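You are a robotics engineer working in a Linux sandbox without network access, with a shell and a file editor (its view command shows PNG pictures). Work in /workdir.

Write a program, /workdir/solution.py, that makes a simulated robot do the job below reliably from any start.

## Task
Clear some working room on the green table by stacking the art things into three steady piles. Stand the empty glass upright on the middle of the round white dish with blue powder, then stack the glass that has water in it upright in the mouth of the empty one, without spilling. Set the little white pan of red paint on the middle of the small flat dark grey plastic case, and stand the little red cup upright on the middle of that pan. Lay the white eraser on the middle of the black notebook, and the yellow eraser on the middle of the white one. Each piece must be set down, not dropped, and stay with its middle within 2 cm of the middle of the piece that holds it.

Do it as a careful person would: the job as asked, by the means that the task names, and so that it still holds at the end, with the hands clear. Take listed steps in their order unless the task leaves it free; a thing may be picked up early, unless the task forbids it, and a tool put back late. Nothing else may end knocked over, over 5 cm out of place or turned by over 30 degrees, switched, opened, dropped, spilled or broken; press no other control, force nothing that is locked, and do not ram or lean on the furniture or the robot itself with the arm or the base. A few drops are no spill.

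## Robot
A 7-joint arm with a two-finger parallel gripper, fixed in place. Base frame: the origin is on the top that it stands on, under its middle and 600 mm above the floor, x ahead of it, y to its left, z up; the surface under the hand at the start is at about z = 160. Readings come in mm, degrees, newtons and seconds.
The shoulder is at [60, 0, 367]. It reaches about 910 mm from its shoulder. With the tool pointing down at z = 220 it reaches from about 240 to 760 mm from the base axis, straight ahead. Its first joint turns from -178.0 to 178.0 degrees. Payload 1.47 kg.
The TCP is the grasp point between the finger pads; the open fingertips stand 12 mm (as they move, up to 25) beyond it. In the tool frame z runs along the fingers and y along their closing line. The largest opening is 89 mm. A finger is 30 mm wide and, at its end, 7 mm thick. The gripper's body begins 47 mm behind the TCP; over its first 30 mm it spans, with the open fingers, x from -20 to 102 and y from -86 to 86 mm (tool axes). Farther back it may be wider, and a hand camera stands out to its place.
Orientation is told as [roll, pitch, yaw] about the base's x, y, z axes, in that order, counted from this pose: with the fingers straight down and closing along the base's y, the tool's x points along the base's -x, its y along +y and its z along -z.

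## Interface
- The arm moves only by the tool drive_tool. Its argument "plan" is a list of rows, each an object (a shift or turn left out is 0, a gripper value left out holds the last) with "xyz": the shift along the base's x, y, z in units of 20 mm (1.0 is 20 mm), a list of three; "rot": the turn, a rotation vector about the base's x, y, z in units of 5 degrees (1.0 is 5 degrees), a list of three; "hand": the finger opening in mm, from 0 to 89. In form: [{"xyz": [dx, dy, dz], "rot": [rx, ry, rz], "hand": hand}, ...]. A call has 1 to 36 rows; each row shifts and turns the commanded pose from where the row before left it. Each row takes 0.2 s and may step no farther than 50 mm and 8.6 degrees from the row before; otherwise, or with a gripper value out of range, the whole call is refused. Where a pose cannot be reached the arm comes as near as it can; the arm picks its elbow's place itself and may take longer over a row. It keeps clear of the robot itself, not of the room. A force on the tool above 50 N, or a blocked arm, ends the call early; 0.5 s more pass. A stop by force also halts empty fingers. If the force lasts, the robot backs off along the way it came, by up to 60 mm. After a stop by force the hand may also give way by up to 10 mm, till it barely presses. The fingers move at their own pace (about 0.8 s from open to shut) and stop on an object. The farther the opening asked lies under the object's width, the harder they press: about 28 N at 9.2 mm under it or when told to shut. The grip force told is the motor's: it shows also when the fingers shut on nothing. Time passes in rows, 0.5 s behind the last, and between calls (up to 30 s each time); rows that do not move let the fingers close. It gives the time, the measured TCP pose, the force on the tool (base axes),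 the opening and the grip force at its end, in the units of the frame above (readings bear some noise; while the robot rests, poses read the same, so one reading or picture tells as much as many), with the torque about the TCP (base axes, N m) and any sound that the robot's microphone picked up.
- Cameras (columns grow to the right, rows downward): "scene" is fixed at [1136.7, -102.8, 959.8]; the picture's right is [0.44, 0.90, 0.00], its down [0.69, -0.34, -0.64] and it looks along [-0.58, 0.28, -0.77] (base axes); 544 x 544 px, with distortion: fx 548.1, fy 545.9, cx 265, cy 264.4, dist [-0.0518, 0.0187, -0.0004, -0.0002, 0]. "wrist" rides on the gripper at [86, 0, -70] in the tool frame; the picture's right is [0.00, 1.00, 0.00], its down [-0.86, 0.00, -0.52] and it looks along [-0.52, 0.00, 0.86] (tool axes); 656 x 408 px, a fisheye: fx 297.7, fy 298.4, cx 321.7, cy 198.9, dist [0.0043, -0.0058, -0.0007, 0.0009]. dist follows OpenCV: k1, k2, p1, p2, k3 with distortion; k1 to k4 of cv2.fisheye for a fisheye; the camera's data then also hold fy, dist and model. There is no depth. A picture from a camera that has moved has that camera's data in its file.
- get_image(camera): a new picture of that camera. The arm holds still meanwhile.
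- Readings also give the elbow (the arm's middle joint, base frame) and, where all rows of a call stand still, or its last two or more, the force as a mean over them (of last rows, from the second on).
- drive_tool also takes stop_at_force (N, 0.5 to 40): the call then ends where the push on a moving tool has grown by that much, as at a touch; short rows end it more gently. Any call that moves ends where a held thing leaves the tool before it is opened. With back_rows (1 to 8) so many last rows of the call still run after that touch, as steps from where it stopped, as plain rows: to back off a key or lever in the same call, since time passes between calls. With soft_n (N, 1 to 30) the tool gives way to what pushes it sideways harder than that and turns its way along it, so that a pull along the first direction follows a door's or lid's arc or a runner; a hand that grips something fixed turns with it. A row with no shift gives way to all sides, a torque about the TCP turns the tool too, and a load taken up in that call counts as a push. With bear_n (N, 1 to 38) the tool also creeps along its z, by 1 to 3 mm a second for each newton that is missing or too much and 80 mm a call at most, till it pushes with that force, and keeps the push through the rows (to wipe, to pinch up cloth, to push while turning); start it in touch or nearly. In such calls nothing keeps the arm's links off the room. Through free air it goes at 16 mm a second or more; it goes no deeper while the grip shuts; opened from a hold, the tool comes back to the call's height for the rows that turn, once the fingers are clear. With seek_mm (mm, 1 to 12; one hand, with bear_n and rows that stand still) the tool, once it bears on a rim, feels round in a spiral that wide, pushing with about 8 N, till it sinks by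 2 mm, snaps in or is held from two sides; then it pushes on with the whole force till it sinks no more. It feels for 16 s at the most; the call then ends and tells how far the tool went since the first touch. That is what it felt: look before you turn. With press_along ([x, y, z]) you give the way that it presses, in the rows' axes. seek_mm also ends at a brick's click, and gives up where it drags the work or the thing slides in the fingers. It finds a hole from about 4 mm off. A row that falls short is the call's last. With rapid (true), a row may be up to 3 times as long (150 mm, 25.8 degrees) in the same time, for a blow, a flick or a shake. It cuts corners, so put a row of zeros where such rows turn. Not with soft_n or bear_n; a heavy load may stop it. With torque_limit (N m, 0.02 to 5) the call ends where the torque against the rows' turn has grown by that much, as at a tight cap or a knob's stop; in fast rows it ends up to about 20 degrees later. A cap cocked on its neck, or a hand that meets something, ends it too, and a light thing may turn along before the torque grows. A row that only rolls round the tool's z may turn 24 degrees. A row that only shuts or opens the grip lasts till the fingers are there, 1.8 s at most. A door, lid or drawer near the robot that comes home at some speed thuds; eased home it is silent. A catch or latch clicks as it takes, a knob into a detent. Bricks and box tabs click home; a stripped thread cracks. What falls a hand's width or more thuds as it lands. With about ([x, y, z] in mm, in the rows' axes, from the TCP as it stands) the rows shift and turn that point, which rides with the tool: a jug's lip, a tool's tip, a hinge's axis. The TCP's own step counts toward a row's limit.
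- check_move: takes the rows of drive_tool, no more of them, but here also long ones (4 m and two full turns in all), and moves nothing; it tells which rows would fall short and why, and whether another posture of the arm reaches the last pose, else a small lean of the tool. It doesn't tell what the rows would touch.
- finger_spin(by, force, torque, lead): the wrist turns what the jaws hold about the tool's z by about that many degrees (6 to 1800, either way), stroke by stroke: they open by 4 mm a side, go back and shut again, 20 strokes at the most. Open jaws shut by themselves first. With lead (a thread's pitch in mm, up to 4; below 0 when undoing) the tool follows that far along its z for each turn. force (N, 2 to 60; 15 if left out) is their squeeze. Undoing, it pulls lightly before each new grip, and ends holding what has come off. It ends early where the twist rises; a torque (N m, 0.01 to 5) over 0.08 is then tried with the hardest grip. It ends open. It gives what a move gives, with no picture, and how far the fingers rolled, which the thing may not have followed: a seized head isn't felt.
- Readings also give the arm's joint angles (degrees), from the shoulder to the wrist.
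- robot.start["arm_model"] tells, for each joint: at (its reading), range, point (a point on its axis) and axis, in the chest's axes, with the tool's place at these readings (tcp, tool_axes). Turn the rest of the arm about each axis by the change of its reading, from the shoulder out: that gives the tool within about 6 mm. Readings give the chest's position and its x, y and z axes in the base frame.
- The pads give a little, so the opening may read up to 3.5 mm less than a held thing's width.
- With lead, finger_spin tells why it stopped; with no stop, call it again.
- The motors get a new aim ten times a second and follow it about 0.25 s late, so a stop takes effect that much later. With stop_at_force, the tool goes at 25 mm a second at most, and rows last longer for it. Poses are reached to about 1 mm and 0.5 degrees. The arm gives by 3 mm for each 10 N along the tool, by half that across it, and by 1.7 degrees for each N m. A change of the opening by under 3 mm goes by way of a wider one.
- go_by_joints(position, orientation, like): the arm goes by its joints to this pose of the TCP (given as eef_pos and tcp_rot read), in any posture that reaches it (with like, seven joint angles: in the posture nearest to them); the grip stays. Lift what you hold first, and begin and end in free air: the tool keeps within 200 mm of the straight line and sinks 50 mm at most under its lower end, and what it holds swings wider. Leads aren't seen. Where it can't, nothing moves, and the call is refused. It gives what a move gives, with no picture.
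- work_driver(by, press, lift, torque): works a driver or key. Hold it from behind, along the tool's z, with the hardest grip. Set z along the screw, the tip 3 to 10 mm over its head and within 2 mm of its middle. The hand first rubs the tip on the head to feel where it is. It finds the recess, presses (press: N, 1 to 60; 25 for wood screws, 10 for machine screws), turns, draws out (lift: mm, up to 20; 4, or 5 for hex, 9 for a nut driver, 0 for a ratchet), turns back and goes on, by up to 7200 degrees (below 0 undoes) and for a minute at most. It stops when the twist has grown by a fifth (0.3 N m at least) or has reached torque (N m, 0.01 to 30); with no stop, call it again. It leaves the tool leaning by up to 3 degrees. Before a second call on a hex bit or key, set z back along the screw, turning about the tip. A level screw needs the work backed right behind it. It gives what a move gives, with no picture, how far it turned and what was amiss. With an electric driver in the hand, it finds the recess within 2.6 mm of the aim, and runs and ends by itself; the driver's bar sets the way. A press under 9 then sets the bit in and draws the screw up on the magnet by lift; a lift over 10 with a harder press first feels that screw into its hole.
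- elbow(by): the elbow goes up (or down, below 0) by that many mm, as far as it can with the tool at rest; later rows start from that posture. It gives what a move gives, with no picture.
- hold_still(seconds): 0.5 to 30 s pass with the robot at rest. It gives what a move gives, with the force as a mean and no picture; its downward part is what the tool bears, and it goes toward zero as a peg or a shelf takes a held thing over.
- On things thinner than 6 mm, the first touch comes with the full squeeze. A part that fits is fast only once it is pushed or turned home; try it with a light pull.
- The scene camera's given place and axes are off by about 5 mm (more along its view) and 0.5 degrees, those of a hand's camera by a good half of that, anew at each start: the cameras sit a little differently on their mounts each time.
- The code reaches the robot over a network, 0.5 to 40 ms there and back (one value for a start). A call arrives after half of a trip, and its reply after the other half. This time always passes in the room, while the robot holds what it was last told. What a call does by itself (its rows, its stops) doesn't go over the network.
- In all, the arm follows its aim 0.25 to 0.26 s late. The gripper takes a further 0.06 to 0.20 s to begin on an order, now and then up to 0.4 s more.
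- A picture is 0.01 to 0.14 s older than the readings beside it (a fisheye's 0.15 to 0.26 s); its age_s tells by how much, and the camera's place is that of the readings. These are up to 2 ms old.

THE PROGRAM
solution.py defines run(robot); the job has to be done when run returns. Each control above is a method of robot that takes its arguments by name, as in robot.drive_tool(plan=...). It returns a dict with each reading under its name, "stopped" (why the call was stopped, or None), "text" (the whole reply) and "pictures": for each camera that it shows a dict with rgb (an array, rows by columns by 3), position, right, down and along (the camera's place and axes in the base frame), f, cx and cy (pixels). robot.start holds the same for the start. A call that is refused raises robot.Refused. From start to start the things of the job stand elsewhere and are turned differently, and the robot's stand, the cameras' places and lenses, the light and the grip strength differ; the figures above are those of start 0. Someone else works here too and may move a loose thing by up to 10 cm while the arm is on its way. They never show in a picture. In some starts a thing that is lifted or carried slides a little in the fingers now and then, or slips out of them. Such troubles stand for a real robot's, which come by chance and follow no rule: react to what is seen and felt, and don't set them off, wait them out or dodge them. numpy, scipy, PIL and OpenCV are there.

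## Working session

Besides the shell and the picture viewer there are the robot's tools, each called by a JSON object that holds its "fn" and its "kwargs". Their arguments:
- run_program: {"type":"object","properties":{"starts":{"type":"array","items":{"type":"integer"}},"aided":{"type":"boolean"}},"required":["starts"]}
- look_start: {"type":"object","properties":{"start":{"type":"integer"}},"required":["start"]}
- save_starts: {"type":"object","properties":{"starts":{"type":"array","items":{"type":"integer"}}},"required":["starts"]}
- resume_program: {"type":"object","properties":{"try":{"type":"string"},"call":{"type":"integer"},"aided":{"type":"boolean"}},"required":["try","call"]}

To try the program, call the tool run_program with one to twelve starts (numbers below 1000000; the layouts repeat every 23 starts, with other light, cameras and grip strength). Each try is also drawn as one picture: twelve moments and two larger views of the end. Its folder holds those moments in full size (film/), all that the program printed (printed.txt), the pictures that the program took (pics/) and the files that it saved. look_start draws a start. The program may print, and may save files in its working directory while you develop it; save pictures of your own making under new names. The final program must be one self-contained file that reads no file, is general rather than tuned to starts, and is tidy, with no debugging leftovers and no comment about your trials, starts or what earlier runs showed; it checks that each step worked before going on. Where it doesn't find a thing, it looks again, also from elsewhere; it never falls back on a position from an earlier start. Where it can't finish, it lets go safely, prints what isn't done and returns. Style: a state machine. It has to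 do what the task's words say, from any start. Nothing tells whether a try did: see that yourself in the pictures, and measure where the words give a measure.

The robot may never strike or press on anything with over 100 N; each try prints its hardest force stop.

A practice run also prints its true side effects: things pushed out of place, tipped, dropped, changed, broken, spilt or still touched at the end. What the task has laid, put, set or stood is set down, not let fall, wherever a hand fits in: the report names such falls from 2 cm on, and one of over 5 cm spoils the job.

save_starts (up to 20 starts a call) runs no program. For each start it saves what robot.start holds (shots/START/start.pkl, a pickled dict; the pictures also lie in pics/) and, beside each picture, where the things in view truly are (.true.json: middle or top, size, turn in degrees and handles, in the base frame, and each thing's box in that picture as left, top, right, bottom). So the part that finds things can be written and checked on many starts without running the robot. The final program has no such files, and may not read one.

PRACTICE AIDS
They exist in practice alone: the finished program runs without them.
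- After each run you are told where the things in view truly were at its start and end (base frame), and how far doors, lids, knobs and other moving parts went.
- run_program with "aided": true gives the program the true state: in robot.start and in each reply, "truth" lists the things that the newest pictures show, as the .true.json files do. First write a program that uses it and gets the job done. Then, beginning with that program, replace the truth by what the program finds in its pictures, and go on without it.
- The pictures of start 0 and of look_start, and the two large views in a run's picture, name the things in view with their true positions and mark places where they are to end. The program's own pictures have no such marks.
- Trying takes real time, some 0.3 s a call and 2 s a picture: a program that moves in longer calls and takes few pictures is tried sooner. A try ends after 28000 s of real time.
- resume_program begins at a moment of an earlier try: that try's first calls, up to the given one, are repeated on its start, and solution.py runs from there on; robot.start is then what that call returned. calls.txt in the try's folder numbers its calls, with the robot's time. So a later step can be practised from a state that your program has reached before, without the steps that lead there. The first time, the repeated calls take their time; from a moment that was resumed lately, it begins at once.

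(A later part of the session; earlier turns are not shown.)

```bash
cd /workdir && cat p_world.py p_plan.py
```

```text
@dataclass(eq=False)
class Thing:
    name: str
    kind: Kind
    holder: "Thing" = None
    xy: np.ndarray = None
    yaw: float = 0.0
    foot: float = 0.0

    @property
    def top(self):
        return self.foot + self.kind.size[2]

    @property
    def seat(self):
        """The height at which the next piece of a pile stands on it."""
        return self.top - (NEST_DEPTH if self.kind is GLASS else 0)

    def gap(self, xy):
        return outline_gap(xy - self.xy, self.yaw, self.kind.size, self.kind.shape)

    def corners(self):
        along, across = self.kind.size[0] / 2 * unit(self.yaw), self.kind.size[1] / 2 * unit(self.yaw + 90)
        return np.array([[*(self.xy + a * along + b * across), z]
                         for a, b, z in product((-1, 1), (-1, 1), (self.foot, self.top))])


class Footprint:
    """Cells of the table that something stands on, up to the height top."""

    def __init__(self, points, taken, top):
        self.corner, self.step, self.top = points[0, 0, :2], points[1, 0, 0] - points[0, 0, 0], top
        self.gaps = np.full(taken.shape, 1000.0)
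        if taken.any():
            self.gaps = (ndimage.distance_transform_edt(~taken) - ndimage.distance_transform_edt(taken)) * self.step

    def gap(self, xy):
        cells = np.moveaxis((xy - self.corner) / self.step, -1, 0)
        return ndimage.map_coordinates(self.gaps, cells, order=0, cval=1000.0)


def opened(mask, cells):
    return ndimage.binary_opening(mask, np.ones((cells, cells)))


class Table:
    """The table top with its fixtures and the things of the job."""

    def __init__(self, things):
        self.things = things
        self.z = NOMINAL_TABLE
        self.middle = 0.0
        self.fixtures = []
        self.clutter = None

    @property
    def centre(self):
        return SHOULDER[:2] + 620 * unit(self.middle)

    def find_middle(self, views):
        """The bearing that halves the green surface within reach."""
        points = plane_points(SHOULDER, 900, 8, self.z)
        reach = np.linalg.norm(points[..., :2] - SHOULDER[:2], axis=-1)
        green = opened(agreement(views, looks_green, points)[0] > 0.5, 3) & (reach > 300) & (reach < 900)
        if green.any():
            self.middle = np.median(bearing(points[green]))

    def find_height(self, views):
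        """Checks the height where the lines of sight to the blue powder cross."""
        normals, targets = [], []
        for view in views:
            for dish in search([view], DISH, self.z, self.centre, 450):
                ray = np.r_[dish.xy, self.z + DISH.level] - view.origin
                normals.append(np.eye(3) - np.outer(ray, ray) / (ray @ ray))
                targets.append(normals[-1] @ view.origin)
        if len(normals) >= 3:
            crossing = np.linalg.solve(sum(normals), sum(targets))
            scatter = max(np.linalg.norm(n @ crossing - t) for n, t in zip(normals, targets))
            if scatter < 4 and abs(crossing[2] - DISH.level - self.z) > 8:
                self.z = crossing[2] - DISH.level

    def locate(self, views):
        """Searches the whole table for the things whose place is not known; tells whether all are now."""
        for thing in self.things:
            if thing.xy is None:
                found = [one for one in search(views, thing.kind, self.z, self.centre, 520, 3)
                         if np.linalg.norm(one.xy - SHOULDER[:2]) < 930 and not self.is_twin(thing, one.xy)]
                if found:
                    thing.xy, thing.yaw, thing.foot = found[0].xy, found[0].yaw, self.height_under(thing, found[0].xy)
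        return len(self.known()) == len(self.things)

    def is_twin(self, thing, xy):
        """Whether a place is that of another thing of the same look, beside which this one stands."""
        return any(other is not thing and other.kind is thing.kind and other.gap(xy) < 0
                   and not (other is thing.holder and thing.foot > other.foot + 40) for other in self.known())

    def sight(self, thing, view, least=0.0):
        """Finds a thing near its last place in a close view; tells whether it is there to be seen.

        A sighting nearer than least to the last place leaves that place as it is.
        """
        found = [one for one in search([view], thing.kind, thing.foot, thing.xy, 135, 2)
                 if not self.is_twin(thing, one.xy) and (thing.kind is not GLASS or one.score > 0.28)]
        if not found:
            return False
        best = max(found, key=lambda one: one.score + 0.1 * (np.linalg.norm(one.xy - thing.xy) < 15))
        if np.linalg.norm(best.xy - thing.xy) < least:
            return True
        foot = self.height_under(thing, best.xy)
        if thing.kind is GLASS:
            rim = measure_rim(view, np.r_[best.xy, thing.top])
            if rim is not None and abs(rim[2] - thing.top) < 4:
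                best.xy, foot = view.on_level(rim, thing.top), thing.foot
            elif rim is not None:
                best.xy, foot = rim[:2], rim[2] - GLASS.size[2]
        elif foot != thing.foot:
            best.xy = view.on_level(np.r_[best.xy, thing.foot + thing.kind.level], foot + thing.kind.level)
        thing.xy, thing.yaw, thing.foot = best.xy, best.yaw, foot
        return True

    def map_fixtures(self, views):
        """Carves out what else stands on the table, layer by layer."""
        def plane(height):
            return plane_points(self.centre, 520, 2, self.z + height)

        green = opened(agreement(views, looks_green, plane(0))[0] > 0.5, 9)
        hull = cv2.convexHull(np.argwhere(green)[:, ::-1].astype(np.int32))
        allowed = cv2.fillConvexPoly(np.zeros(green.shape, np.uint8), hull, 1) > 0
        low = allowed.copy()
        for thing in self.known():
            low &= thing.gap(plane(0)[..., :2]) > (6 if thing.kind is not GLASS else -20)
            allowed &= thing.gap(plane(0)[..., :2]) > (45 if thing.kind is NOTEBOOK else 0)
        self.clutter = Footprint(plane(8), low & (agreement(views, looks_cluttered, plane(8))[0] > 0.5), self.z + 11)
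        self.fixtures = []
        for height, top in ((28, 40), (60, 80), (100, 115)):
            solid = ndimage.binary_closing(agreement(views, looks_solid, plane(height))[0] > 0.7, np.ones((2, 2)))
            solid = opened(ndimage.binary_fill_holes(solid), 5 if height < 50 else 9)
            self.fixtures.append(Footprint(plane(height), solid & allowed, self.z + top))
            allowed = allowed & ndimage.binary_dilation(solid, iterations=3)

    def clutter_near(self, thing, view):
        """The low clutter round a thing, as sharp as a close view shows it."""
        points = plane_points(thing.xy, 70, 0.5, self.z + 9)
        cluttered, seen = agreement([view], looks_cluttered, points)
        mapped = self.clutter.gap(points[..., :2])
        taken = np.where(seen > 0.5, (cluttered > 0.5) & (mapped < 6), mapped < 0) & (thing.gap(points[..., :2]) > 4)
        return Footprint(points, opened(taken, 5), self.clutter.top)

    def known(self):
        return [thing for thing in self.things if thing.xy is not None]

    def obstacles(self, *without):
        return self.fixtures + [thing for thing in self.known() if thing not in without]

    def height_under(self, thing, xy):
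        """The height of what a thing would stand on at a place."""
        below = [other for other in self.known() if other is thing.holder or (thing.holder and not other.holder)]
        return max([self.z] + [other.seat for other in below if other.gap(xy) < 0])


@dataclass(eq=False)
class Grip:
    """How the hand takes a piece: the piece's middle lies ahead of the TCP, its foot lower by drop."""
    piece: Thing
    pose: np.ndarray
    width: float
    opening: float
    ahead: float
    drop: float
    turn: float

    def over(self, xy, foot, heading):
        """The pose that holds the piece with its middle and foot there."""
        return make_pose(xy - self.ahead * unit(heading), foot + self.drop, heading, self.pose[4])

    def load_points(self, poses):
        """Points on the held piece at many poses."""
        length, width, height = self.piece.kind.size
        points = box_points(np.array([(-length / 2, length / 2), (-width / 2, width / 2), (0, height)]), 14)
        if self.piece.kind.shape != "box":
            points[:, :2] /= np.maximum(np.hypot(points[:, 0] / length, points[:, 1] / width) * 2, 1)[:, None]
        yaw = poses[:, 3:4] + self.turn
        flat = points[:, :1] * unit(yaw) + points[:, 1:2] * unit(yaw + 90) + self.ahead * unit(poses[:, 3:4])
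        return poses[:, None, :3] + np.dstack([flat, np.broadcast_to(points[:, 2] - self.drop, flat.shape[:2])])


def gaps(points, obstacles):
    """The least distance of each pose's points from the obstacles, which all stand like columns."""
    least = np.full(points.shape[:2], 100.0)
    for obstacle in obstacles:
        aside, above = obstacle.gap(points[..., :2]), points[..., 2] - obstacle.top
        least = np.minimum(least, np.where((aside > 0) & (above > 0), np.hypot(aside, above), np.maximum(aside, above)))
    return least


def on_tool(poses, boxes, step):
    points = np.concatenate([box_points(box, step) for box in boxes])
    return poses[:, None, :3] + points @ tool_axes(poses).transpose(0, 2, 1)


def arm_gaps(poses, opening, obstacles):
    """The least distance of the hand behind the fingertips and of the wrist from the obstacles."""
    arm, along = Posture(poses), tool_axes(poses)[:, :, 2]
    balls = [arm.flange + along * by for by in (-40, 0, 40, 85)] + [arm.wrist + arm.hinge * by for by in (-40, 0, 40)]
    balls += [arm.wrist - arm.forearm * by for by in (50, 100, 150, 200)]
    hand = on_tool(poses, np.delete(hand_boxes(opening), [0, 3], 0), 16)
    return np.minimum(gaps(hand, obstacles).min(1), gaps(np.stack(balls, 1), obstacles).min(1) - 45)


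def room(poses, opening, grip, obstacles):
    """The least distance of the arm, the fingers and their load from the obstacles."""
    points = on_tool(poses, hand_boxes(opening)[[0, 3]], 16)
    if grip:
        points = np.concatenate([points, grip.load_points(poses)], 1)
    return np.minimum(arm_gaps(poses, opening, obstacles), gaps(points, obstacles).min(1))


def stance_costs(poses, opening, obstacles, now):
    """How awkward each pose is; infinite where it, or the way up from it, is out of reach."""
    reachable = Posture(poses).feasible & Posture(raised(poses, HOVER)).feasible
    tips = gaps(on_tool(poses, hand_boxes(opening)[[0, 3]], 4), obstacles)
    tight = np.maximum(20 - arm_gaps(poses, opening, obstacles), 0)
    costs = 3 * np.maximum(4 - tips.min(1), 0) + 150 * np.maximum(1 - tips, 0).mean(1) + 0.15 * tight ** 2
    if now is not None:
        costs += 3 * ramp(np.abs(poses[:, 3:] - now[3:]).sum(1), 3, 9)
    return np.where(reachable, costs + 0.02 * np.abs(poses[:, 3] - bearing(poses)), np.inf)


def plan_placing(grip, xy, foot, yaw, obstacles, now):
    """The best pose to set the held piece down there, along the given yaw if it can; and its cost."""
    if grip.piece.kind is GLASS:
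        turns = np.arange(-20.0, 21, 5)
        headings, costs = bearing(xy) + turns, 0.3 * np.abs(turns)
    else:
        turns = np.arange(0.0, 360, 15)
        headings, costs = yaw - grip.turn + turns, 0.25 * np.abs(wrap(turns, 180))
    poses = np.array([grip.over(xy, foot, heading) for heading in headings])
    costs = costs + stance_costs(poses, release_opening(grip), obstacles, now)
    return poses[costs.argmin()], costs.min()


def release_opening(grip):
    return min(grip.width + 14, WIDE_OPEN)


def glass_grips(glass):
    """Groups of grips just under the rim, leaning so that the camera looks down into the glass."""
    drop = GLASS.size[2] - 13
    for lean in (50, 45, 55, 40, 35):
        for ahead in (0, 4, 8, 12):
            turns = np.arange(-20.0, 21, 5)
            grips = [Grip(glass, make_pose(glass.xy - ahead * unit(heading), glass.foot + drop, heading, lean),
                          GLASS.size[0], WIDE_OPEN, ahead, drop, 0) for heading in bearing(glass.xy) + turns]
            yield grips, 0.3 * np.abs(turns) + 0.6 * abs(lean - 50) + ahead


def small_grips(piece):
    """Groups of grips across and along a small piece; leaning, shifted or askew where room is short."""
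    length, width, height = piece.kind.size
    for skew, (turn, span, side), lean, (spare, asides) in product(
            (0, 15, -15), ((0, width, length), (90, length, width)), (0, 15, -15, 30, -30),
            ((16, (0,)), (9, (0, -3.5, 3.5)))):
        shifts = [ahead for ahead in (0, -4, 4, -8, 8) if abs(ahead) <= side / 5 * (piece.kind.shape == "box")]
        options = list(product((piece.yaw - turn - skew, piece.yaw - turn - skew + 180), shifts, asides))
        slant = np.radians(abs(lean))
        drop = max(height - 13, 3) + tip_depth(span) * np.cos(slant) + 15 * np.sin(slant)
        opening = span + spare + (0.26 * min(side, 30) if skew else 0)
        grips = [Grip(piece, make_pose(piece.xy - ahead * unit(heading) + aside * unit(heading + 90),
                                       piece.foot + drop, heading, lean), span, opening, ahead, drop, turn)
                 for heading, ahead, aside in options]
        costs = np.array([0.6 * abs(ahead) + 1.5 * abs(aside) for _, ahead, aside in options])
        yield grips, costs + 0.3 * abs(lean) + 4 * (lean < 0) + 0.4 * (16 - spare) + 6 * (turn > 0) + abs(skew)


def plan_grip(piece, obstacles, now, refused=()):
    """The best grip that also lets the piece be set on its holder; None if there is none."""
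    best, least, placing, holder = None, np.inf, {}, piece.holder
    for grips, costs in glass_grips(piece) if piece.kind is GLASS else small_grips(piece):
        first = grips[0]
        if costs.min() >= least:
            continue
        key = (first.pose[4], first.turn, first.ahead)
        if key not in placing:
            placing[key] = plan_placing(first, holder.xy, holder.seat, holder.yaw, obstacles, None)[1]
        poses = np.array([grip.pose for grip in grips])
        costs = costs + placing[key] + stance_costs(poses, first.opening, obstacles, now)
        for grip in refused:
            alike = np.abs(wrap(poses[:, 3] - grip.pose[3], 180)) < 20
            costs += alike * (10 + 60 * ramp(np.linalg.norm(poses[:, :2] - grip.pose[:2], axis=1), 5, 2))
        if costs.min() < least:
            best, least = grips[costs.argmin()], costs.min()
    return best


def lifted(pose, z):
    """The pose raised to a height, and drawn in as far as the arm's reach asks."""
    drawn_in = np.outer(np.arange(0, 150, 10), np.r_[unit(bearing(pose)), 0, 0, 0])
    trials = raised(pose, max(z - pose[2], 0)) - drawn_in
    return trials[Posture(trials).in_reach.argmax()]


def span_of(change):
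    return np.linalg.norm(change * [1, 1, 1, 2, 2], axis=-1)


def routes(start, goal):
    """Ways from one pose to another over several heights and detours, each as its corners."""
    halfway, low = (start + goal) / 2, min(start[2], goal[2])
    leaning, upright = sorted((start, goal), key=lambda pose: -abs(pose[4]))
    turned = np.array([bearing(halfway) + leaning[3] - bearing(leaning), upright[4]])
    aside = unit(np.degrees(np.arctan2(*(goal - start)[1::-1])) + 90)
    places = [halfway[:2] + by * aside for by in (0, 70, -70, 140, -140)]
    places += [SHOULDER[:2] + reach * unit(bearing(halfway)) for reach in (520, 720)]
    for rise in (0, 30, 60, 100, 140, 190):
        up, over = lifted(start, low + rise), lifted(goal, low + rise)
        yield np.array([start, up, over, goal]), 0.2 * rise
        for xy, angles in product(places, (halfway[3:], turned)):
            yield np.array([start, up, np.r_[xy, max(halfway[2], low + rise), angles], over, goal]), 0.2 * rise + 5


def plan_route(start, goal, opening, grip, obstacles):
    """Poses to pass on the lowest roomy way from one free pose to another; None if there is none."""
    ends = np.array([start, goal])
    free_at_ends = room(ends, opening, grip, obstacles)
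    best, least = None, np.inf
    for corners, cost in routes(start, goal):
        legs = span_of(np.diff(corners, axis=0))
        cost += 0.1 * legs.sum()
        if cost >= least:
            continue
        poses = np.concatenate([np.linspace(a, b, int(leg / 15) + 2) for a, b, leg in zip(corners, corners[1:], legs)])
        away = span_of(poses[:, None] - ends)
        if not Posture(poses).feasible[away.min(1) > 12].all():
            continue
        free = room(poses, opening, grip, obstacles)
        needed = np.minimum(6, np.where(away < 100, free_at_ends - 3, 6).min(1))
        wanted = np.minimum(25, (free_at_ends + 0.3 * away).min(1))
        cost += 0.5 * (np.maximum(wanted - free, 0) ** 2).sum()
        if cost < least and (free >= needed).all():
            best, least = corners[1:][legs > 0.2], cost
    return best
```

```bash
cd /workdir && cat p_job.py
```

```text
class State(Enum):
    SURVEY = auto()
    TELL_GLASSES = auto()
    NEXT_STEP = auto()
    APPROACH = auto()
    TAKE = auto()
    CARRY = auto()
    SET_DOWN = auto()
    NEST = auto()
    RELEASE = auto()
    CHECK = auto()
    RECOVER = auto()
    PUT_BACK = auto()
    INSPECT = auto()
    PARK = auto()
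    GIVE_UP = auto()
    DONE = auto()


class Setback(Exception):
    """Something did not go as planned; lost is the thing that could not be found, if any."""

    def __init__(self, reason, lost=None):
        super().__init__(reason)
        self.lost = lost


def distance(a, b):
    return float(np.linalg.norm(np.subtract(a[:2], b[:2])))


class Job:
    """The state machine: each state is the method of its name and returns the next state."""

    TRIES = 7
    LIMIT = 16.0
    TOUCH = 3.0
    SQUEEZE = 8.5
    # Places to survey from: distance from the shoulder, bearing from the table's middle, lean.
    NEAR_VIEWS = ((420, 22, 22), (420, 0, 22), (420, -22, 22))
    FAR_VIEWS = ((690, -20, 31), (690, 0, 31), (690, 20, 31))
    MORE_VIEWS = ((740, 10, 40), (740, -12, 40), (560, -10, 28), (560, 12, 28), (540, 36, 28), (350, 8, 22))
    # Shifts of the hand for further looks at one thing: ahead, aside, up.
    OTHER_LOOKS = ((0, 0, 0), (-45, 0, 45), (-70, 70, 100), (-70, -70, 100), (60, 0, 100))
    HIGH_LOOKS = ((0, 0, 110), (-30, 0, 130), (0, 0, 80))
    # Shifts from which a small piece, or a glass, in the fingers does not hide its holder.
    LOOKS_PAST = [[(-back, 0, 0), (-back, 0, 40), (0, back, 0), (0, -back, 0), (-back, 0, 90)] for back in (55, 90)]

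    def __init__(self, robot):
        self.robot = robot
        self.arm = Arm(robot)
        dish, case, notebook = Thing("dish", DISH), Thing("grey case", CASE), Thing("notebook", NOTEBOOK)
        self.empty = Thing("empty glass", GLASS, dish)
        self.full = Thing("glass of water", GLASS, self.empty)
        pan, white = Thing("paint pan", PAN, case), Thing("white eraser", WHITE_ERASER, notebook)
        self.pieces = [self.empty, self.full, pan, Thing("red cup", CUP, pan),
                       white, Thing("yellow eraser", YELLOW_ERASER, white)]
        self.table = Table([dish, case, notebook] + self.pieces)
        self.mount_error = None
        self.glasses_told = False
        self.placed, self.homes, self.uninspected = set(), {}, self.pieces[1::2]
        self.setbacks = dict.fromkeys([None] + self.pieces, 0)
        self.setback = None
        self.piece = self.plan = self.grip = self.target = self.held_opening = None
        self.refused = []

    def run(self):
        state = State.SURVEY
        while state is not State.DONE:
            try:
                state = getattr(self, state.name.lower())()
            except (Setback, self.robot.Refused) as setback:
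                print(f"{state.name}: {setback}")
                self.setback = setback
                self.setbacks[self.piece] += 1
                stuck = state is State.PARK or self.setbacks[self.piece] > self.TRIES + 3
                state = State.DONE if state is State.GIVE_UP else State.GIVE_UP if stuck else State.RECOVER
        for piece in self.pieces:
            if piece not in self.placed:
                print(f"Not done: the {piece.name} is not on the {piece.holder.name}.")
        if len(self.placed) == len(self.pieces):
            print("All three piles stand.")

    # States

    def survey(self):
        """Looks over the table from above, for all things whose place is not known."""
        if self.arm.aim is None:
            self.table.find_middle([View(picture) for picture in self.robot.start["pictures"].values()])
            self.arm.unfold(self.lookout(420, 0, 22))
        self.arm.set_opening(WIDE_OPEN)
        pictures = [self.picture_from(*place) for place in self.NEAR_VIEWS + self.FAR_VIEWS]
        first = self.mount_error is None
        if first:
            self.mount_error = find_mount_error(pictures)
        views = [View(picture, WIDE_OPEN, self.mount_error) for picture in pictures]
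        if first:
            self.table.find_height(views)
        if not self.table.locate(views):
            more = [View(self.picture_from(*place), WIDE_OPEN, self.mount_error) for place in self.MORE_VIEWS]
            views += more
            if not self.table.locate(more):
                self.table.locate(views)
        self.table.map_fixtures(views)
        return State.NEXT_STEP

    def next_step(self):
        for piece in self.pieces:
            if piece not in self.placed and piece.xy is not None and self.can_place(piece):
                if piece is not self.piece:
                    self.piece, self.refused = piece, []
                return State.TELL_GLASSES if piece.kind is GLASS and not self.glasses_told else State.APPROACH
        self.piece = None
        return State.INSPECT if self.uninspected else State.PARK

    def tell_glasses(self):
        """Looks down into the glasses to see which of them holds the water."""
        tints = {self.full: WATER_TINT}
        for glass in (self.full, self.empty):
            if glass.xy is not None:
                view = self.hover_over(glass)
                tints[glass] = wateriness(view, glass.xy, glass.foot)
        if tints[self.empty] > tints[self.full]:
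            self.empty.xy, self.full.xy = self.full.xy, self.empty.xy
        self.glasses_told = True
        return State.NEXT_STEP

    def approach(self):
        self.hover_over(self.piece)
        return State.TAKE

    def take(self):
        """Lowers the open fingers round the piece, shuts them and lifts it."""
        grip, piece = self.plan, self.piece
        self.travel(raised(grip.pose, HOVER))
        if abs(grip.opening - self.arm.opening) > 1:
            self.arm.set_opening(grip.opening)
        level_with_top = raised(grip.pose, piece.kind.size[2] - grip.drop + 32)
        if self.move(level_with_top, 20, self.TOUCH) or self.move(grip.pose, 8, self.TOUCH):
            short = self.arm.position[2] - grip.pose[2]
            if short > 2.5:
                self.refused.append(grip)
                raise Setback(f"the fingers met something {short:.0f} mm short of the {piece.name}")
            grip.drop += short + 1
            self.move(raised(self.arm.aim, 1), 10)
        self.arm.set_opening(grip.width - self.SQUEEZE)
        if not grip.width - 5 < self.arm.opening < grip.width + 7:
            self.refused.append(grip)
            self.arm.set_opening(grip.opening)
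            raise Setback(f"the fingers did not close on the {piece.name}")
        self.grip, self.held_opening = grip, self.arm.opening
        self.homes.setdefault(piece, (piece.xy, piece.foot, piece.yaw))
        self.move(raised(self.arm.aim, 30), 40)
        return State.CARRY

    def carry(self):
        """Brings the piece over its holder, until the holder is seen where it was expected."""
        piece, holder = self.piece, self.piece.holder
        for _ in range(5):
            self.aim_at(holder.xy, holder.seat, holder.yaw)
            before = holder.xy
            looks = self.HIGH_LOOKS if holder.kind is NOTEBOOK else self.LOOKS_PAST[piece.kind is GLASS]
            view = self.find(holder, raised(self.target, 45), looks)
            if holder.holder and distance(holder.xy, holder.holder.xy) > self.LIMIT + 2:
                self.placed.discard(holder)
                raise Setback(f"the {holder.name} is no longer on the {holder.holder.name}")
            if piece.kind is GLASS:
                self.measure_held_glass(view)
            if distance(before, holder.xy) < (2.5 if holder.kind is GLASS else max(5, holder.kind.size[1] / 16)):
                if holder.kind is GLASS:
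                    # The earlier sighting, from straight above, is the finer one.
                    holder.xy = before
                self.aim_at(holder.xy, holder.seat, holder.yaw)
                return State.NEST if holder.kind is GLASS else State.SET_DOWN
        raise Setback(f"the {holder.name} is seen at ever new places")

    def set_down(self):
        self.travel(raised(self.target, 30))
        miss = self.lower_until_touch(self.target, 5)
        if miss is None or miss > 14:
            raise Setback(f"the {self.piece.name} did not meet the {self.piece.holder.name} at the right height")
        return State.RELEASE

    def nest(self):
        """Centres the held glass's base over the other's mouth by eye and lets it slide in."""
        mouth, offsets = self.piece.holder, []
        self.travel(raised(self.target, NEST_DEPTH + 20))
        for _ in range(3):
            # Each move ends a little differently, so the base's offset from the aim is a mean over looks.
            offsets.append(self.measure_held_glass(self.look()) - self.arm.aim[:3])
            self.target = np.r_[np.r_[mouth.xy, mouth.seat] - np.mean(offsets, 0), self.arm.aim[3:]]
            self.move(raised(self.target, NEST_DEPTH + 5), 25)
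        miss = self.lower_until_touch(self.target, 7)
        if miss is not None and 4.5 < miss < 12:
            self.arm.ease_down()
            mouth.xy = mouth.xy + self.arm.position[:2] - self.target[:2]
            miss = self.arm.position[2] - self.target[2]
        if miss is None or miss > 4.5:
            raise Setback("the glass of water did not settle in the empty glass")
        return State.RELEASE

    def release(self):
        self.let_go(self.piece.holder.seat)
        return State.CHECK

    def check(self):
        """Looks whether the piece stands on the middle of its holder, and the holder is still under it."""
        piece, holder = self.piece, self.piece.holder
        view = self.find(piece, self.arm.aim, self.HIGH_LOOKS if holder.kind is NOTEBOOK else ())
        if piece.kind is not GLASS:
            view.hide(piece.corners())
        self.table.sight(holder, view, least=12)
        off = distance(piece.xy, holder.xy)
        limit = 6 if holder.kind is GLASS else min(0.3 * holder.kind.size[1], 12)
        last_try = self.setbacks[piece] >= self.TRIES - 1
        if off > (self.LIMIT if last_try else limit) or abs(piece.foot - holder.seat) > 7:
            raise Setback(f"the {piece.name} is {off:.0f} mm off the middle of the {holder.name}")
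        self.placed.add(piece)
        print(f"The {piece.name} is on the {holder.name}, {off:.0f} mm from its middle.")
        return State.NEXT_STEP

    def recover(self):
        """Gets clear of whatever happened, and chooses how to go on."""
        lost = getattr(self.setback, "lost", None)
        if self.arm.aim is not None and self.arm.aim[2] < self.clear_height():
            self.move(raised(self.arm.aim, min(self.clear_height() - self.arm.aim[2], HOVER)), 40)
        if self.grip:
            return State.CARRY if self.can_place(self.piece) and not lost else State.PUT_BACK
        if lost:
            lost.xy, self.setback = None, None
            self.placed.discard(lost)
        return State.SURVEY if lost or not self.table.fixtures else State.NEXT_STEP

    def put_back(self):
        """Sets the held piece down where it was first taken."""
        xy, foot, yaw = self.homes[self.piece]
        self.aim_at(xy, foot, yaw)
        self.travel(raised(self.target, 40))
        self.lower_until_touch(self.target, 20)
        self.let_go(foot)
        return State.RECOVER

    def inspect(self):
        """Looks at a pile once more; a top piece that has moved is checked from near."""
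        piece = self.uninspected.pop()
        if piece not in self.placed:
            return State.NEXT_STEP
        reach = np.clip(distance(piece.xy, SHOULDER) - 40, 380, 740)
        picture = self.picture_from(reach, bearing(piece.xy) - self.table.middle, 30)
        if search([View(picture, self.arm.opening, self.mount_error)], piece.kind, piece.foot, piece.xy, 10):
            return State.NEXT_STEP
        self.placed.discard(piece)
        self.piece = piece
        self.hover_over(piece)
        return State.CHECK

    def park(self):
        self.travel(self.lookout(420, 0, 22))
        return State.DONE

    def give_up(self):
        """Lowers whatever is still held until it rests on something, and lets go."""
        if self.grip:
            self.lower_until_touch(raised(self.arm.aim, self.table.z - self.piece.foot), 10)
            self.let_go(self.piece.foot)
        return State.DONE

    def can_place(self, piece):
        holder = piece.holder
        ready = holder.xy is not None and (holder in self.placed or not holder.holder)
        return ready and self.setbacks[piece] < self.TRIES

    # Looking

    def lookout(self, reach, turn, lean):
        heading = self.table.middle + turn
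        return make_pose(SHOULDER[:2] + reach * unit(heading), self.table.z + 310, heading, lean)

    def picture(self):
        return self.robot.get_image(camera="wrist")["pictures"]["wrist"]

    def picture_from(self, reach, turn, lean):
        self.travel(self.lookout(reach, turn, lean))
        return self.picture()

    def look(self):
        view = View(self.picture(), self.arm.opening, self.mount_error)
        if self.grip and self.piece.kind is not GLASS:
            view.hide(self.grip.load_points(self.arm.pose[None])[0])
        return view

    def find(self, thing, pose, better=()):
        """Looks for a thing from a pose, or a better one, then from round about; gives the view that shows it."""
        first = [shift for shift in better if self.roomy(shifted(pose, *shift))][:1]
        for shift in first + list(self.OTHER_LOOKS):
            place = shifted(pose, *shift)
            if any(shift) and not self.roomy(place):
                continue
            self.travel(place)
            view = self.look()
            if self.table.sight(thing, view):
                return view
        raise Setback(f"the {thing.name} is not to be seen", thing)

    def hover_over(self, piece):
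        """Follows a piece until it is seen lying still under the fingers; keeps the grip as the plan."""
        self.choose_grip(piece, self.table.clutter)
        for _ in range(6):
            before = piece.xy
            view = self.find(piece, raised(self.plan.pose, HOVER))
            self.choose_grip(piece, self.table.clutter_near(piece, view))
            if distance(before, piece.xy) < 6:
                return view
        raise Setback(f"the {piece.name} is seen at ever new places")

    def measure_held_glass(self, view):
        """Where the held glass's base is, from its rim and its water; notes how it sits in the fingers."""
        glass, pose = self.piece, self.arm.pose
        rim = measure_rim(view, np.r_[glass.xy, glass.top])
        if rim is None:
            return np.r_[glass.xy, glass.foot]
        base = rim - UP * GLASS.size[2]
        water = glass is self.full and fit_circle(view, base + UP * WATER_DEPTH, WATER_RADIUS, water_edge, 4)
        if water and abs(water[1] - WATER_RADIUS) < 1.5:
            base[:2] += (water[0] - rim)[:2] * GLASS.size[2] / (GLASS.size[2] - WATER_DEPTH)
        self.grip.ahead, self.grip.drop = (base - pose[:3])[:2] @ unit(pose[3]), pose[2] - base[2]
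        return base

    # Moving

    def clear_height(self):
        """A height of the TCP at which the fingers and their load are over what they worked on."""
        if self.grip:
            return max(self.grip.pose[2], self.piece.holder.top + self.grip.drop) + 25
        return self.plan.pose[2] + HOVER if self.plan else 0

    def roomy(self, pose):
        obstacles = self.table.obstacles(self.piece if self.grip else None)
        return Posture(pose[None]).feasible[0] and room(pose[None], self.arm.opening, self.grip, obstacles)[0] > 10

    def choose_grip(self, piece, clutter):
        self.plan = plan_grip(piece, self.table.obstacles(piece) + [clutter], self.arm.aim, self.refused)
        if self.plan is None:
            raise Setback(f"the {piece.name} is out of reach")
        if self.plan.opening < self.arm.opening - 5:
            self.arm.set_opening(self.plan.opening)

    def aim_at(self, xy, foot, yaw):
        self.target, cost = plan_placing(self.grip, xy, foot, yaw, self.table.obstacles(self.piece), self.arm.aim)
        if np.isinf(cost):
            raise Setback(f"the {self.piece.holder.name} is out of reach", self.piece.holder)

    def travel(self, goal):
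        obstacles = self.table.obstacles(self.piece if self.grip else None)
        route = plan_route(self.arm.aim, goal, self.arm.opening, self.grip, obstacles)
        if route is None:
            raise Setback("there is no way for the arm")
        for pose in route:
            self.move(pose, 150 if not self.grip else 70 if self.piece.kind is GLASS else 100)

    def move(self, goal, speed, touch=None):
        """One straight move that watches the held piece; tells whether it ended at a touch."""
        stopped = self.arm.move(goal, speed, touch)
        if self.grip:
            piece, pose = self.piece, self.arm.pose
            piece.xy = pose[:2] + self.grip.ahead * unit(pose[3])
            piece.foot, piece.yaw = pose[2] - self.grip.drop, pose[3] + self.grip.turn
            if self.arm.opening < self.held_opening - 4:
                self.grip, self.refused = None, []
                piece.foot = self.table.height_under(piece, piece.xy)
                raise Setback(f"the {piece.name} slipped out of the fingers")
        if stopped and touch is None:
            raise Setback(f"the move was cut short: {stopped}")
        return bool(stopped)

    def lower_until_touch(self, pose, beyond):
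        """Sinks gently to a pose or a little beyond; how far over it the touch came, or None."""
        if self.move(raised(pose, -beyond), 7, self.TOUCH):
            return self.arm.position[2] - pose[2]
        return None

    def let_go(self, foot):
        self.arm.set_opening(release_opening(self.grip))
        self.grip, self.piece.foot = None, foot
        self.move(raised(self.arm.aim, HOVER), 50)


def run(robot):
    Job(robot).run()
```

```bash
cd /workdir && cat p_eye.py p_dev.py mk.sh ed.py tr.sh
```

```text
def ramp(value, low, high):
    return np.clip((value - low) / (high - low), 0, 1)


def hand_boxes(opening):
    """The hand as boxes (x, y and z range in the tool's axes); the first six are the fingers."""
    gap, tip = opening / 2, tip_depth(opening)
    knuckle = np.interp(opening, [0, 35, 60, 89], [52, 67, 77, 86])
    finger = [((-15, 15), (gap, gap + 8), (tip - 16, tip)),
              ((-15, 15), (gap, gap + 11), (tip - 46, tip - 16)),
              ((-18, 18), (gap + 4, knuckle), (-110, tip - 44))]
    mirrored = [(x, (-y[1], -y[0]), z) for x, y, z in finger]
    return np.array(finger + mirrored + [
        ((-24, 24), (-52, 52), (-75, -47)), ((-37, 37), (-52, 52), (-160, -75)),
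        ((-57, -33), (-17, 17), (-122, -82)), ((74, 112), (-16, 16), (-102, -66)),
        ((37, 80), (-10, 10), (-135, -90))], float)


def box_points(box, step):
    """Points on the surface of a box."""
    lines = [np.linspace(low, high, int(np.ceil((high - low) / step)) + 1) for low, high in box]
    points = np.stack(np.meshgrid(*lines), -1).reshape(-1, 3)
    return points[((points == box[:, 0]) | (points == box[:, 1])).any(1)]


def plane_points(centre, half, step, z):
    line = np.arange(-round(half / step), round(half / step) + 1) * step
    x, y = np.meshgrid(centre[0] + line, centre[1] + line, indexing="ij")
    return np.dstack([x, y, np.full_like(x, z)])


def outline_gap(offsets, yaw, size, shape):
    """Distance of points from a box's or an oval's outline round the origin; below 0 inside it."""
    along, across = np.abs(offsets @ unit(yaw)), np.abs(offsets @ unit(yaw + 90))
    length, width = size[0] / 2, size[1] / 2
    if shape == "box":
        return np.maximum(along - length, across - width)
    radius = np.hypot(along, across) + 1e-9
    return radius - radius / (np.hypot(along / length, across / width) + 1e-9)


class View:
    """A picture with its lens and place.

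    Its colours are (brightness, redness, blueness), each a logarithm of a ratio to the table's
    own, which takes out the light and the colour cast.
    """

    def __init__(self, picture, opening=WIDE_OPEN, mount_error=np.zeros(3)):
        self.lens = {key: picture[key] for key in ("f", "fy", "cx", "cy", "dist", "model")}
        self.axes = np.array([picture["right"], picture["down"], picture["along"]], float)
        self.origin = np.array(picture["position"], float)
        red, green, blue = np.log(picture["rgb"].astype(np.float32) + 4).transpose(2, 0, 1)
        colours = np.dstack([green, red - green, blue - green])
        self.colours = colours - self._table_colour(colours)
        self.usable = np.ones(green.shape, np.uint8)
        if self.lens["model"] == "fisheye":
            self.tool_axes = self.axes.T @ CAMERA_AXES_ON_TOOL
            self.tool_place = self.origin - self.tool_axes @ CAMERA_ON_TOOL
            self.origin = self.origin + self.tool_axes @ mount_error
            self._mask_hand(opening)

    @staticmethod
    def _table_colour(colours):
        smooth = cv2.blur(colours, (5, 5))[::3, ::3].reshape(-1, 3)
        colour = np.array([np.log(110), -0.12, -0.10])
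        for reach in (0.07, 0.05, 0.04, 0.03):
            alike = (np.hypot(*(smooth[:, 1:] - colour[1:]).T) < reach) & (np.abs(smooth[:, 0] - colour[0]) < 0.5)
            if alike.sum() > 200:
                colour = np.median(smooth[alike], 0)
        return colour.astype(np.float32)

    def _mask_hand(self, opening):
        rows, columns = np.indices(self.usable.shape)
        self.usable[np.hypot(columns - self.lens["cx"], rows - self.lens["cy"]) > 1.07 * self.lens["f"]] = 0
        body = [np.array([(-20, 20), (y, y + 26), (-75, -44)]) for y in range(-52, 52, 26)]
        for box in [*hand_boxes(opening)[:6], *body]:
            self.hide(self.from_tool(box_points(box + [-1.5, 1.5], 12)))

    def hide(self, points):
        """Marks what lies behind a convex thing as unseen."""
        cv2.fillConvexPoly(self.usable, cv2.convexHull(self.project(points).round().astype(np.int32)), 0)

    def from_tool(self, points):
        return self.tool_place + points @ self.tool_axes.T

    def on_level(self, point, z):
        """Where the line of sight through a point crosses a height."""
        return (self.origin + (point - self.origin) * (z - self.origin[2]) / (point[2] - self.origin[2]))[:2]

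    def project(self, points):
        x, y, z = np.moveaxis((points - self.origin) @ self.axes.T, -1, 0)
        k = self.lens["dist"]
        if self.lens["model"] == "fisheye":
            aside = np.hypot(x, y) + 1e-9
            angle = np.arctan2(aside, z)
            scale = np.minimum(angle, 1.5) * np.polyval([*k[3::-1], 1], np.minimum(angle, 1.5) ** 2) / aside
            u, v = x * scale, y * scale
        else:
            x, y = x / np.maximum(z, 1), y / np.maximum(z, 1)
            square = np.minimum(x * x + y * y, 1)
            scale = np.polyval([k[4], k[1], k[0], 1], square)
            u = x * scale + 2 * k[2] * x * y + k[3] * (square + 2 * x * x)
            v = y * scale + 2 * k[3] * x * y + k[2] * (square + 2 * y * y)
        return np.stack([self.lens["f"] * u + self.lens["cx"], self.lens["fy"] * v + self.lens["cy"]], -1)

    def sample(self, points):
        """Colours at a grid of points, and how well each is seen (0 to 1)."""
        pixels = self.project(points).astype(np.float32)
        colours = cv2.remap(self.colours, pixels, None, cv2.INTER_LINEAR, borderMode=cv2.BORDER_REPLICATE)
        ray = points - self.origin
        slant = np.hypot(ray[..., 0], ray[..., 1]) / np.abs(ray[..., 2])
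        seen = cv2.remap(self.usable, pixels, None, cv2.INTER_NEAREST) * ramp(slant, 1.8, 1.0)
        return colours, seen.astype(np.float32)


def find_mount_error(pictures):
    """How far the hand's camera sits from its given place, from where the open fingers show."""
    edges = [((-13.7, 44.5, -20), (-13.7, 44.5, 6), (-2, 0, 0)), ((-10, 44.5, 9.8), (10, 44.5, 9.8), (0, 0, 1.5)),
             ((14.6, 48, 11.3), (14.6, 52, 11.3), (0, 0, 1)), ((14.6, 52.8, -3), (14.6, 52.8, 9), (0, 0.7, 0)),
             ((14.6, 53.8, -20), (14.6, 53.8, -7), (0, 0.7, 0))]
    pairs = np.concatenate([np.linspace(first, last, 8)[:, None] + np.outer([1, -1], outward)
                            for first, last, outward in edges])
    pairs = np.concatenate([pairs, pairs * [1, -1, 1]])
    views = [View(picture) for picture in pictures]
    light = np.mean([np.minimum(view.colours[..., 0], 0) for view in views], 0)
    error = np.zeros(3)
    for reach in ((6, 6, 14), (1, 1, 2.5)):
        shifts = np.stack(np.meshgrid(*[np.linspace(-r, r, 15) for r in reach]), -1).reshape(-1, 3)
        trials = error + shifts @ CAMERA_AXES_ON_TOOL
        pixels = views[0].project(views[0].from_tool(pairs - trials[:, None, None]))
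        values = ndimage.map_coordinates(light, [pixels[..., 1], pixels[..., 0]], order=1)
        error = trials[(values[..., 0] - values[..., 1]).mean(1).argmax()]
    return error


def looks_green(light, redness, blueness, step):
    return ramp(cv2.blur(np.hypot(redness, blueness), (3, 3)), 0.1, 0.06) * ramp(np.abs(light + 0.1), 0.7, 0.5)


def looks_blue(light, redness, blueness, step):
    return ramp(blueness - redness, 0.3, 0.45) * ramp(light, -0.5, -0.3)


def looks_bright_red(light, redness, blueness, step):
    return ramp(redness, 0.4, 0.7) * ramp(light, -1.6, -1.2) * ramp(blueness, -0.35, -0.2)


def looks_deep_red(light, redness, blueness, step):
    return ramp(redness, 0.5, 0.8) * (0.4 + 0.6 * ramp(light, -0.8, -1.2))


def looks_yellow(light, redness, blueness, step):
    return ramp(blueness, -0.35, -0.6) * ramp(redness + blueness, 0.5, 0.1) * ramp(light, -0.9, -0.6)


def looks_white(light, redness, blueness, step):
    paper = ramp(light, 0.1, 0.35) * ramp(redness, 0.03, 0.08) * ramp(redness, 0.32, 0.24)
    return cv2.morphologyEx(paper, cv2.MORPH_CLOSE, np.ones((int(3 / step) * 2 + 1,) * 2))


def looks_black(light, redness, blueness, step):
    return ramp(redness, 0.06, 0.11) * ramp(redness, 0.32, 0.24) * ramp(light, 0.4, 0.2) * ramp(light, -1.5, -1.1)


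def looks_smoky(light, redness, blueness, step):
    """A little darker than the table round it, and hardly of another colour."""
    levels = np.clip(100 * light + 128, 0, 255).astype(np.uint8)
    around = (cv2.medianBlur(levels, int(45 / step) * 2 + 1).astype(np.float32) - 128) / 100
    tint = cv2.blur(np.hypot(redness - 0.05, blueness), (3, 3))
    return ramp(around - light, 0.06, 0.22) * ramp(around - light, 0.8, 0.6) * ramp(tint, 0.12, 0.07)


def looks_solid(light, redness, blueness, step):
    """Dark or teal, as the sharpener, its plug and the toolbox are."""
    teal = ramp(blueness - redness, 0.07, 0.13) * ramp(blueness - redness, 0.5, 0.4) * ramp(light, 0.3, 0.1)
    return np.maximum(teal, ramp(light, -0.55, -0.75) * ramp(redness, 0.5, 0.3))


def looks_cluttered(light, redness, blueness, step):
    return np.maximum(ramp(light, 0.2, 0.35) * ramp(redness, 0.04, 0.08), looks_solid(light, redness, blueness, step))


def looks_like_a_line(light, redness, blueness, step):
    """Thin and darker than what lies on both sides of it."""
    reach = cv2.getStructuringElement(cv2.MORPH_ELLIPSE, (int(round(3 / step)) * 2 + 1,) * 2)
    return ramp(cv2.morphologyEx(light, cv2.MORPH_BLACKHAT, reach), 0.05, 0.3)


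@dataclass(frozen=True)
class Kind:
    """A thing's size, and the look and outline that it shows from above at a level over its foot."""
    size: tuple
    looks: object
    outline: tuple
    level: float
    enough: float
    shape: str = "box"

    def vote(self, *colours):
        """1 for the thing's look, -1 for bare table, and less against it for anything else."""
        alike = self.looks(*colours)
        return alike - (1 - alike) * (1 if self.shape == "ring" else 0.4 + 0.6 * looks_green(*colours))

    def template(self, yaw, step):
        """Weights that add up to 1 on the thing's outline and to -1 on a band round it."""
        band = max(5, 0.06 * self.outline[1])
        grid = plane_points((0, 0), np.hypot(*self.outline) / 2 + band + 3, step, 0)[..., :2]
        outside = outline_gap(grid + 0.01, yaw, self.outline, self.shape)
        if self.shape == "ring":
            outside = np.abs(outside) - 1.5
        soft = max(step, 1.0)
        inner = ramp(outside, soft, -soft)
        outer = (1 - inner) * ramp(outside, band + soft, band - soft)
        inner = inner * (1 + ramp(outside, -2 * band, -band))
        return (inner / inner.sum() - outer / outer.sum()).astype(np.float32)


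RIM_RADIUS, WATER_RADIUS, WATER_DEPTH, WATER_TINT = 38.2, 35.1, 45.0, 0.016
GLASS = Kind((78.5, 78.5, 92), looks_like_a_line, (76.4, 76.4), 92, 0.17, "ring")
DISH = Kind((100, 100, 9), looks_blue, (78, 78), 8, 0.38, "oval")
CASE = Kind((54, 33, 12), looks_smoky, (54, 34), 6, 0.52)
PAN = Kind((44, 32, 11), looks_bright_red, (39, 27), 10, 0.46)
CUP = Kind((50, 39, 21), looks_deep_red, (48, 40), 17, 0.5, "oval")
NOTEBOOK = Kind((210, 155, 13), looks_black, (210, 153), 10, 0.52)
WHITE_ERASER = Kind((60, 24, 12), looks_white, (60, 25), 9, 0.54)
YELLOW_ERASER = Kind((45, 22, 11), looks_yellow, (45, 22), 8, 0.5)


@dataclass
class Sighting:
    xy: np.ndarray
    yaw: float
    score: float


def agreement(views, look, points):
    """The share of the views that show a look at each point, and how well the point is seen at all."""
    step = points[1, 0, 0] - points[0, 0, 0]
    total = weight = np.zeros(points.shape[:2], np.float32)
    for view in views:
        colours, seen = view.sample(points)
        total = total + seen * look(*np.ascontiguousarray(colours.transpose(2, 0, 1)), step)
        weight = weight + seen
    return (total / np.maximum(weight, 0.5)).astype(np.float32), np.minimum(2 * weight, 1)


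def match(views, kind, foot, centre, reach, step, yaws, count=1):
    """The places near the centre where the kind's template fits best."""
    points = plane_points(centre, reach + np.hypot(*kind.outline) / 2 + 30, step, foot + kind.level)
    votes, seen = agreement(views, kind.vote, points)
    scores = np.stack([cv2.filter2D(votes, -1, kind.template(yaw, step)) for yaw in yaws]) / 2
    best = np.where(np.linalg.norm(points[..., :2] - centre, axis=-1) <= reach, scores.max(0), -1)
    found = []
    for _ in range(count):
        i, j = np.unravel_index(best.argmax(), best.shape)
        yaw = yaws[scores[:, i, j].argmax()]
        in_sight = cv2.filter2D(seen, -1, np.abs(kind.template(yaw, step)))[i, j] / 2
        found.append(Sighting(points[i, j, :2].copy(), yaw, best[i, j] / max(in_sight, 0.65)))
        best[np.linalg.norm(points[..., :2] - points[i, j, :2], axis=-1) < kind.size[1]] = -1
    return found


def search(views, kind, foot, centre, reach, count=1):
    """Sightings of a kind that stands at the height foot, the best first."""
    is_round = kind.outline[0] == kind.outline[1]
    large = kind.size[0] > 150
    turn = 5.0 if large else 15.0
    rough = match(views, kind, foot, centre, reach, 4.0 if large else 1.5,
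                  [0.0] if is_round else np.arange(0, 180, turn), count + 1)
    fine = [match(views, kind, foot, one.xy, 6 if large else 3, 1.0 if large else 0.5,
                  [0.0] if is_round else one.yaw + turn * np.linspace(-0.8, 0.8, 9))[0] for one in rough]
    return sorted((one for one in fine if one.score >= kind.enough), key=lambda one: -one.score)[:count]


def dark_line(colours):
    return ndimage.gaussian_filter1d(np.minimum(colours[..., 0], 0.1), 11, axis=1, order=2)


def water_edge(colours):
    return -ndimage.gaussian_filter1d(colours[..., 2] - colours[..., 1], 7, axis=1, order=1)


def fit_circle(view, centre, radius, response, reach):
    """Fits a level circle to where the response peaks along its spokes; None if too few agree."""
    spokes, centre = unit(np.arange(0, 360, 3)), np.array(centre, float)
    basis = np.c_[spokes, np.ones(len(spokes))]
    for reach in (reach, 2.0):
        radii = radius + np.arange(-reach - 4, reach + 4, 0.1)
        colours, _ = view.sample(centre + np.pad(spokes[:, None] * radii[:, None], [(0, 0), (0, 0), (0, 1)]))
        strength = ndimage.uniform_filter1d(response(colours)[:, 40:-40], 3, axis=0, mode="wrap")
        peaks = radii[40 + strength.argmax(1)]
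        used = strength.max(1) >= 0.5 * np.median(strength.max(1))
        fit = np.array([0, 0, np.median(peaks[used])])
        for scale in (1.5, 0.3):
            fit = least_squares(lambda x: (basis @ x - peaks)[used], fit, loss="cauchy", f_scale=scale).x
        centre[:2] += fit[:2]
        radius = fit[2]
    agreeing = used & (np.abs(basis @ fit - peaks) < 0.5)
    return (centre, radius) if agreeing.mean() > 0.4 else None


def measure_rim(view, centre):
    """The middle of a glass's rim in space; its distance follows from how large it shows."""
    circle = fit_circle(view, centre, RIM_RADIUS, dark_line, 5)
    return None if circle is None else view.origin + (circle[0] - view.origin) * RIM_RADIUS / circle[1]


def wateriness(view, xy, foot):
    """How much bluer a glass shows, from above, just inside the water's edge than outside it."""
    radii = WATER_RADIUS + np.r_[-4:-1:0.5, 1.5:4.5:0.5]
    ring = unit(np.arange(0, 360, 3))[:, None] * radii[:, None] + xy
    colours, _ = view.sample(np.dstack([ring, np.full(ring.shape[:2], foot + WATER_DEPTH)]))
    tint = colours[..., 2] - colours[..., 1]
    return np.median(tint[:, :6].mean(1) - tint[:, 6:].mean(1))


# ---- development tracing (not part of the final program)
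def run(robot):
    import pickle, time, traceback
    T=open('trace.txt','w'); log=[]; truth={}
    def P(*a): print(*a,file=T,flush=True)
    def r(x,n=1): return np.round(np.array(x,float),n).tolist()
    TN={'dish':'chalk powder dish','grey case':'chalk case','notebook':'notebook','empty glass':'spare glass','glass of water':'water glass','paint pan':'watercolour pan','red cup':'mixing cup','white eraser':'sleeved eraser','yellow eraser':'soft art eraser'}
    def note(o):
        for t in o.get('truth') or []:
            if t['name'] in TN.values():
                old=truth.get(t['name'])
                if old and (distance(old['centre'],t['centre'])>4 or abs(old.get('tilt',0)-t.get('tilt',0))>3) and not (job.piece and TN[job.piece.name]==t['name'] and job.grip): P('  TRUTH',t['name'],old['centre'],'->',t['centre'],'tilt',t.get('tilt'))
                truth[t['name']]=t
    class R:
        Refused=robot.Refused; start=robot.start
        def __getattr__(s,n):
            def f(**k):
                o=getattr(robot,n)(**k); note(o); s.calls=s.__dict__.get('calls',0)+1
                if n=='get_image':
                    log.append((job.state,o['pictures']['wrist'],dict(job.arm.reading,truth=None,pictures=None),o.get('truth'),job.piece and job.piece.name,job.grip and (job.grip.ahead,job.grip.drop,job.grip.turn)))
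                    P(f'  #{s.calls} picture',len(log)-1)
                else: P(f'  #{s.calls}',n[:5],o['time'],r(o['eef_pos']),'F',r(o['force']),'op',o['opening'],'j',r(o['joint angles'],0),k.get('stop_at_force') or '',(o['stopped'] or '')[:150],o.get('sound') or o.get('sounds') or '')
                if 'heard' in o.get('text','') or 'ound' in o.get('text',''): P('  TEXT',o['text'][-200:])
                return o
            return f
    job=Job(R()); job.state=None; note(robot.start)
    def wrap_state(name):
        f=getattr(job,name)
        def g():
            job.state=name; P(name.upper(),job.piece and job.piece.name or '')
            if name=='take': p=job.plan; P('  plan',r(p.pose),'w',p.width,'open',r(p.opening),'ahead',p.ahead,'turn',p.turn,'room',r(arm_gaps(p.pose[None],p.opening,job.table.obstacles(job.piece))))
            try: out=f()
            except Exception as e: P('  SETBACK',e); raise
            if name=='survey': P('  mount',r(job.mount_error),'mid',r(job.table.middle),job.table.z,[(t.name,t.xy is not None and err(t)) for t in job.table.things])
            return out
        setattr(job,name,g)
    def err(t): return r(t.xy-truth[TN[t.name]]['centre'][:2]) if TN[t.name] in truth else r(t.xy)
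    for s in State:
        if s is not State.DONE: wrap_state(s.name.lower())
    G=globals(); search0=G['search']; last=[]
    def search1(*a):
        o=search0(*a); last[:]=o; return o
    G['search']=search1
    sight0=job.table.sight
    def sight(t,v,**k):
        ok=sight0(t,v,**k); P('  sight',t.name,ok,r(t.xy),r(t.foot),'err',err(t),'scores',r([o.score for o in last],2)); return ok
    job.table.sight=sight
    m0=job.measure_held_glass
    def m(v):
        rim=measure_rim(v,np.r_[job.piece.xy,job.piece.top]); b=m0(v); P('  base',r(b,2),'to holder',r(b[:2]-job.piece.holder.xy,2),'tilt',rim is not None and r(b[:2]-rim[:2],2),'ahead',r(job.grip.ahead),'drop',r(job.grip.drop)); return b
    job.measure_held_glass=m
    l0=job.lower_until_touch
    def l(*a):
        o=l0(*a); P('  miss',o is not None and r(o)); return o
    job.lower_until_touch=l
    w0=G['wateriness']
    def w(*a):
        o=w0(*a); P('  tint',r(o,3)); return o
    G['wateriness']=w
    t0=time.time()
    import builtins
    G['print']=lambda *a,**k: builtins.print(*a,**k) if k or not str(a[0]).startswith('The ') else None
    try: job.run()
    except Exception: print(traceback.format_exc()[-900:])
    finally:
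        G['search'],G['wateriness']=search0,w0
        pickle.dump(log,open('log.pkl','wb')); print('pics',len(log),'real',round(time.time()-t0),'cpu',round(time.process_time()))
cd /workdir; cat p_head.py p_post.py p_arm.py p_eye.py p_world.py p_plan.py p_job.py > solution.py
[ "$1" = final ] || cat p_dev.py >> solution.py
python -c "import ast;ast.parse(open('solution.py').read())" && wc -l solution.py
def sub(fn,pairs):
    s=open(fn).read()
    for a,b in pairs:
        if isinstance(a,tuple):
            i=s.index(a[0]); j=s.index(a[1],i) if a[1] else len(s); s=s[:i]+b+s[j:]
        else:
            assert s.count(a)==1,(fn,a,s.count(a)); s=s.replace(a,b)
    open(fn,'w').write(s)
#!/bin/sh
# condensed trace
cut -c1-${2:-150} runs/$1/trace.txt | grep -v 'picture' | awk '!/^  #/ || /force|stop|left/' | grep -v -E '^(NEXT_STEP|RELEASE|SET_DOWN)' | sed -e 's/stopped in row.*/STOP/' -e 's/ j \[[^]]*\]//'
```

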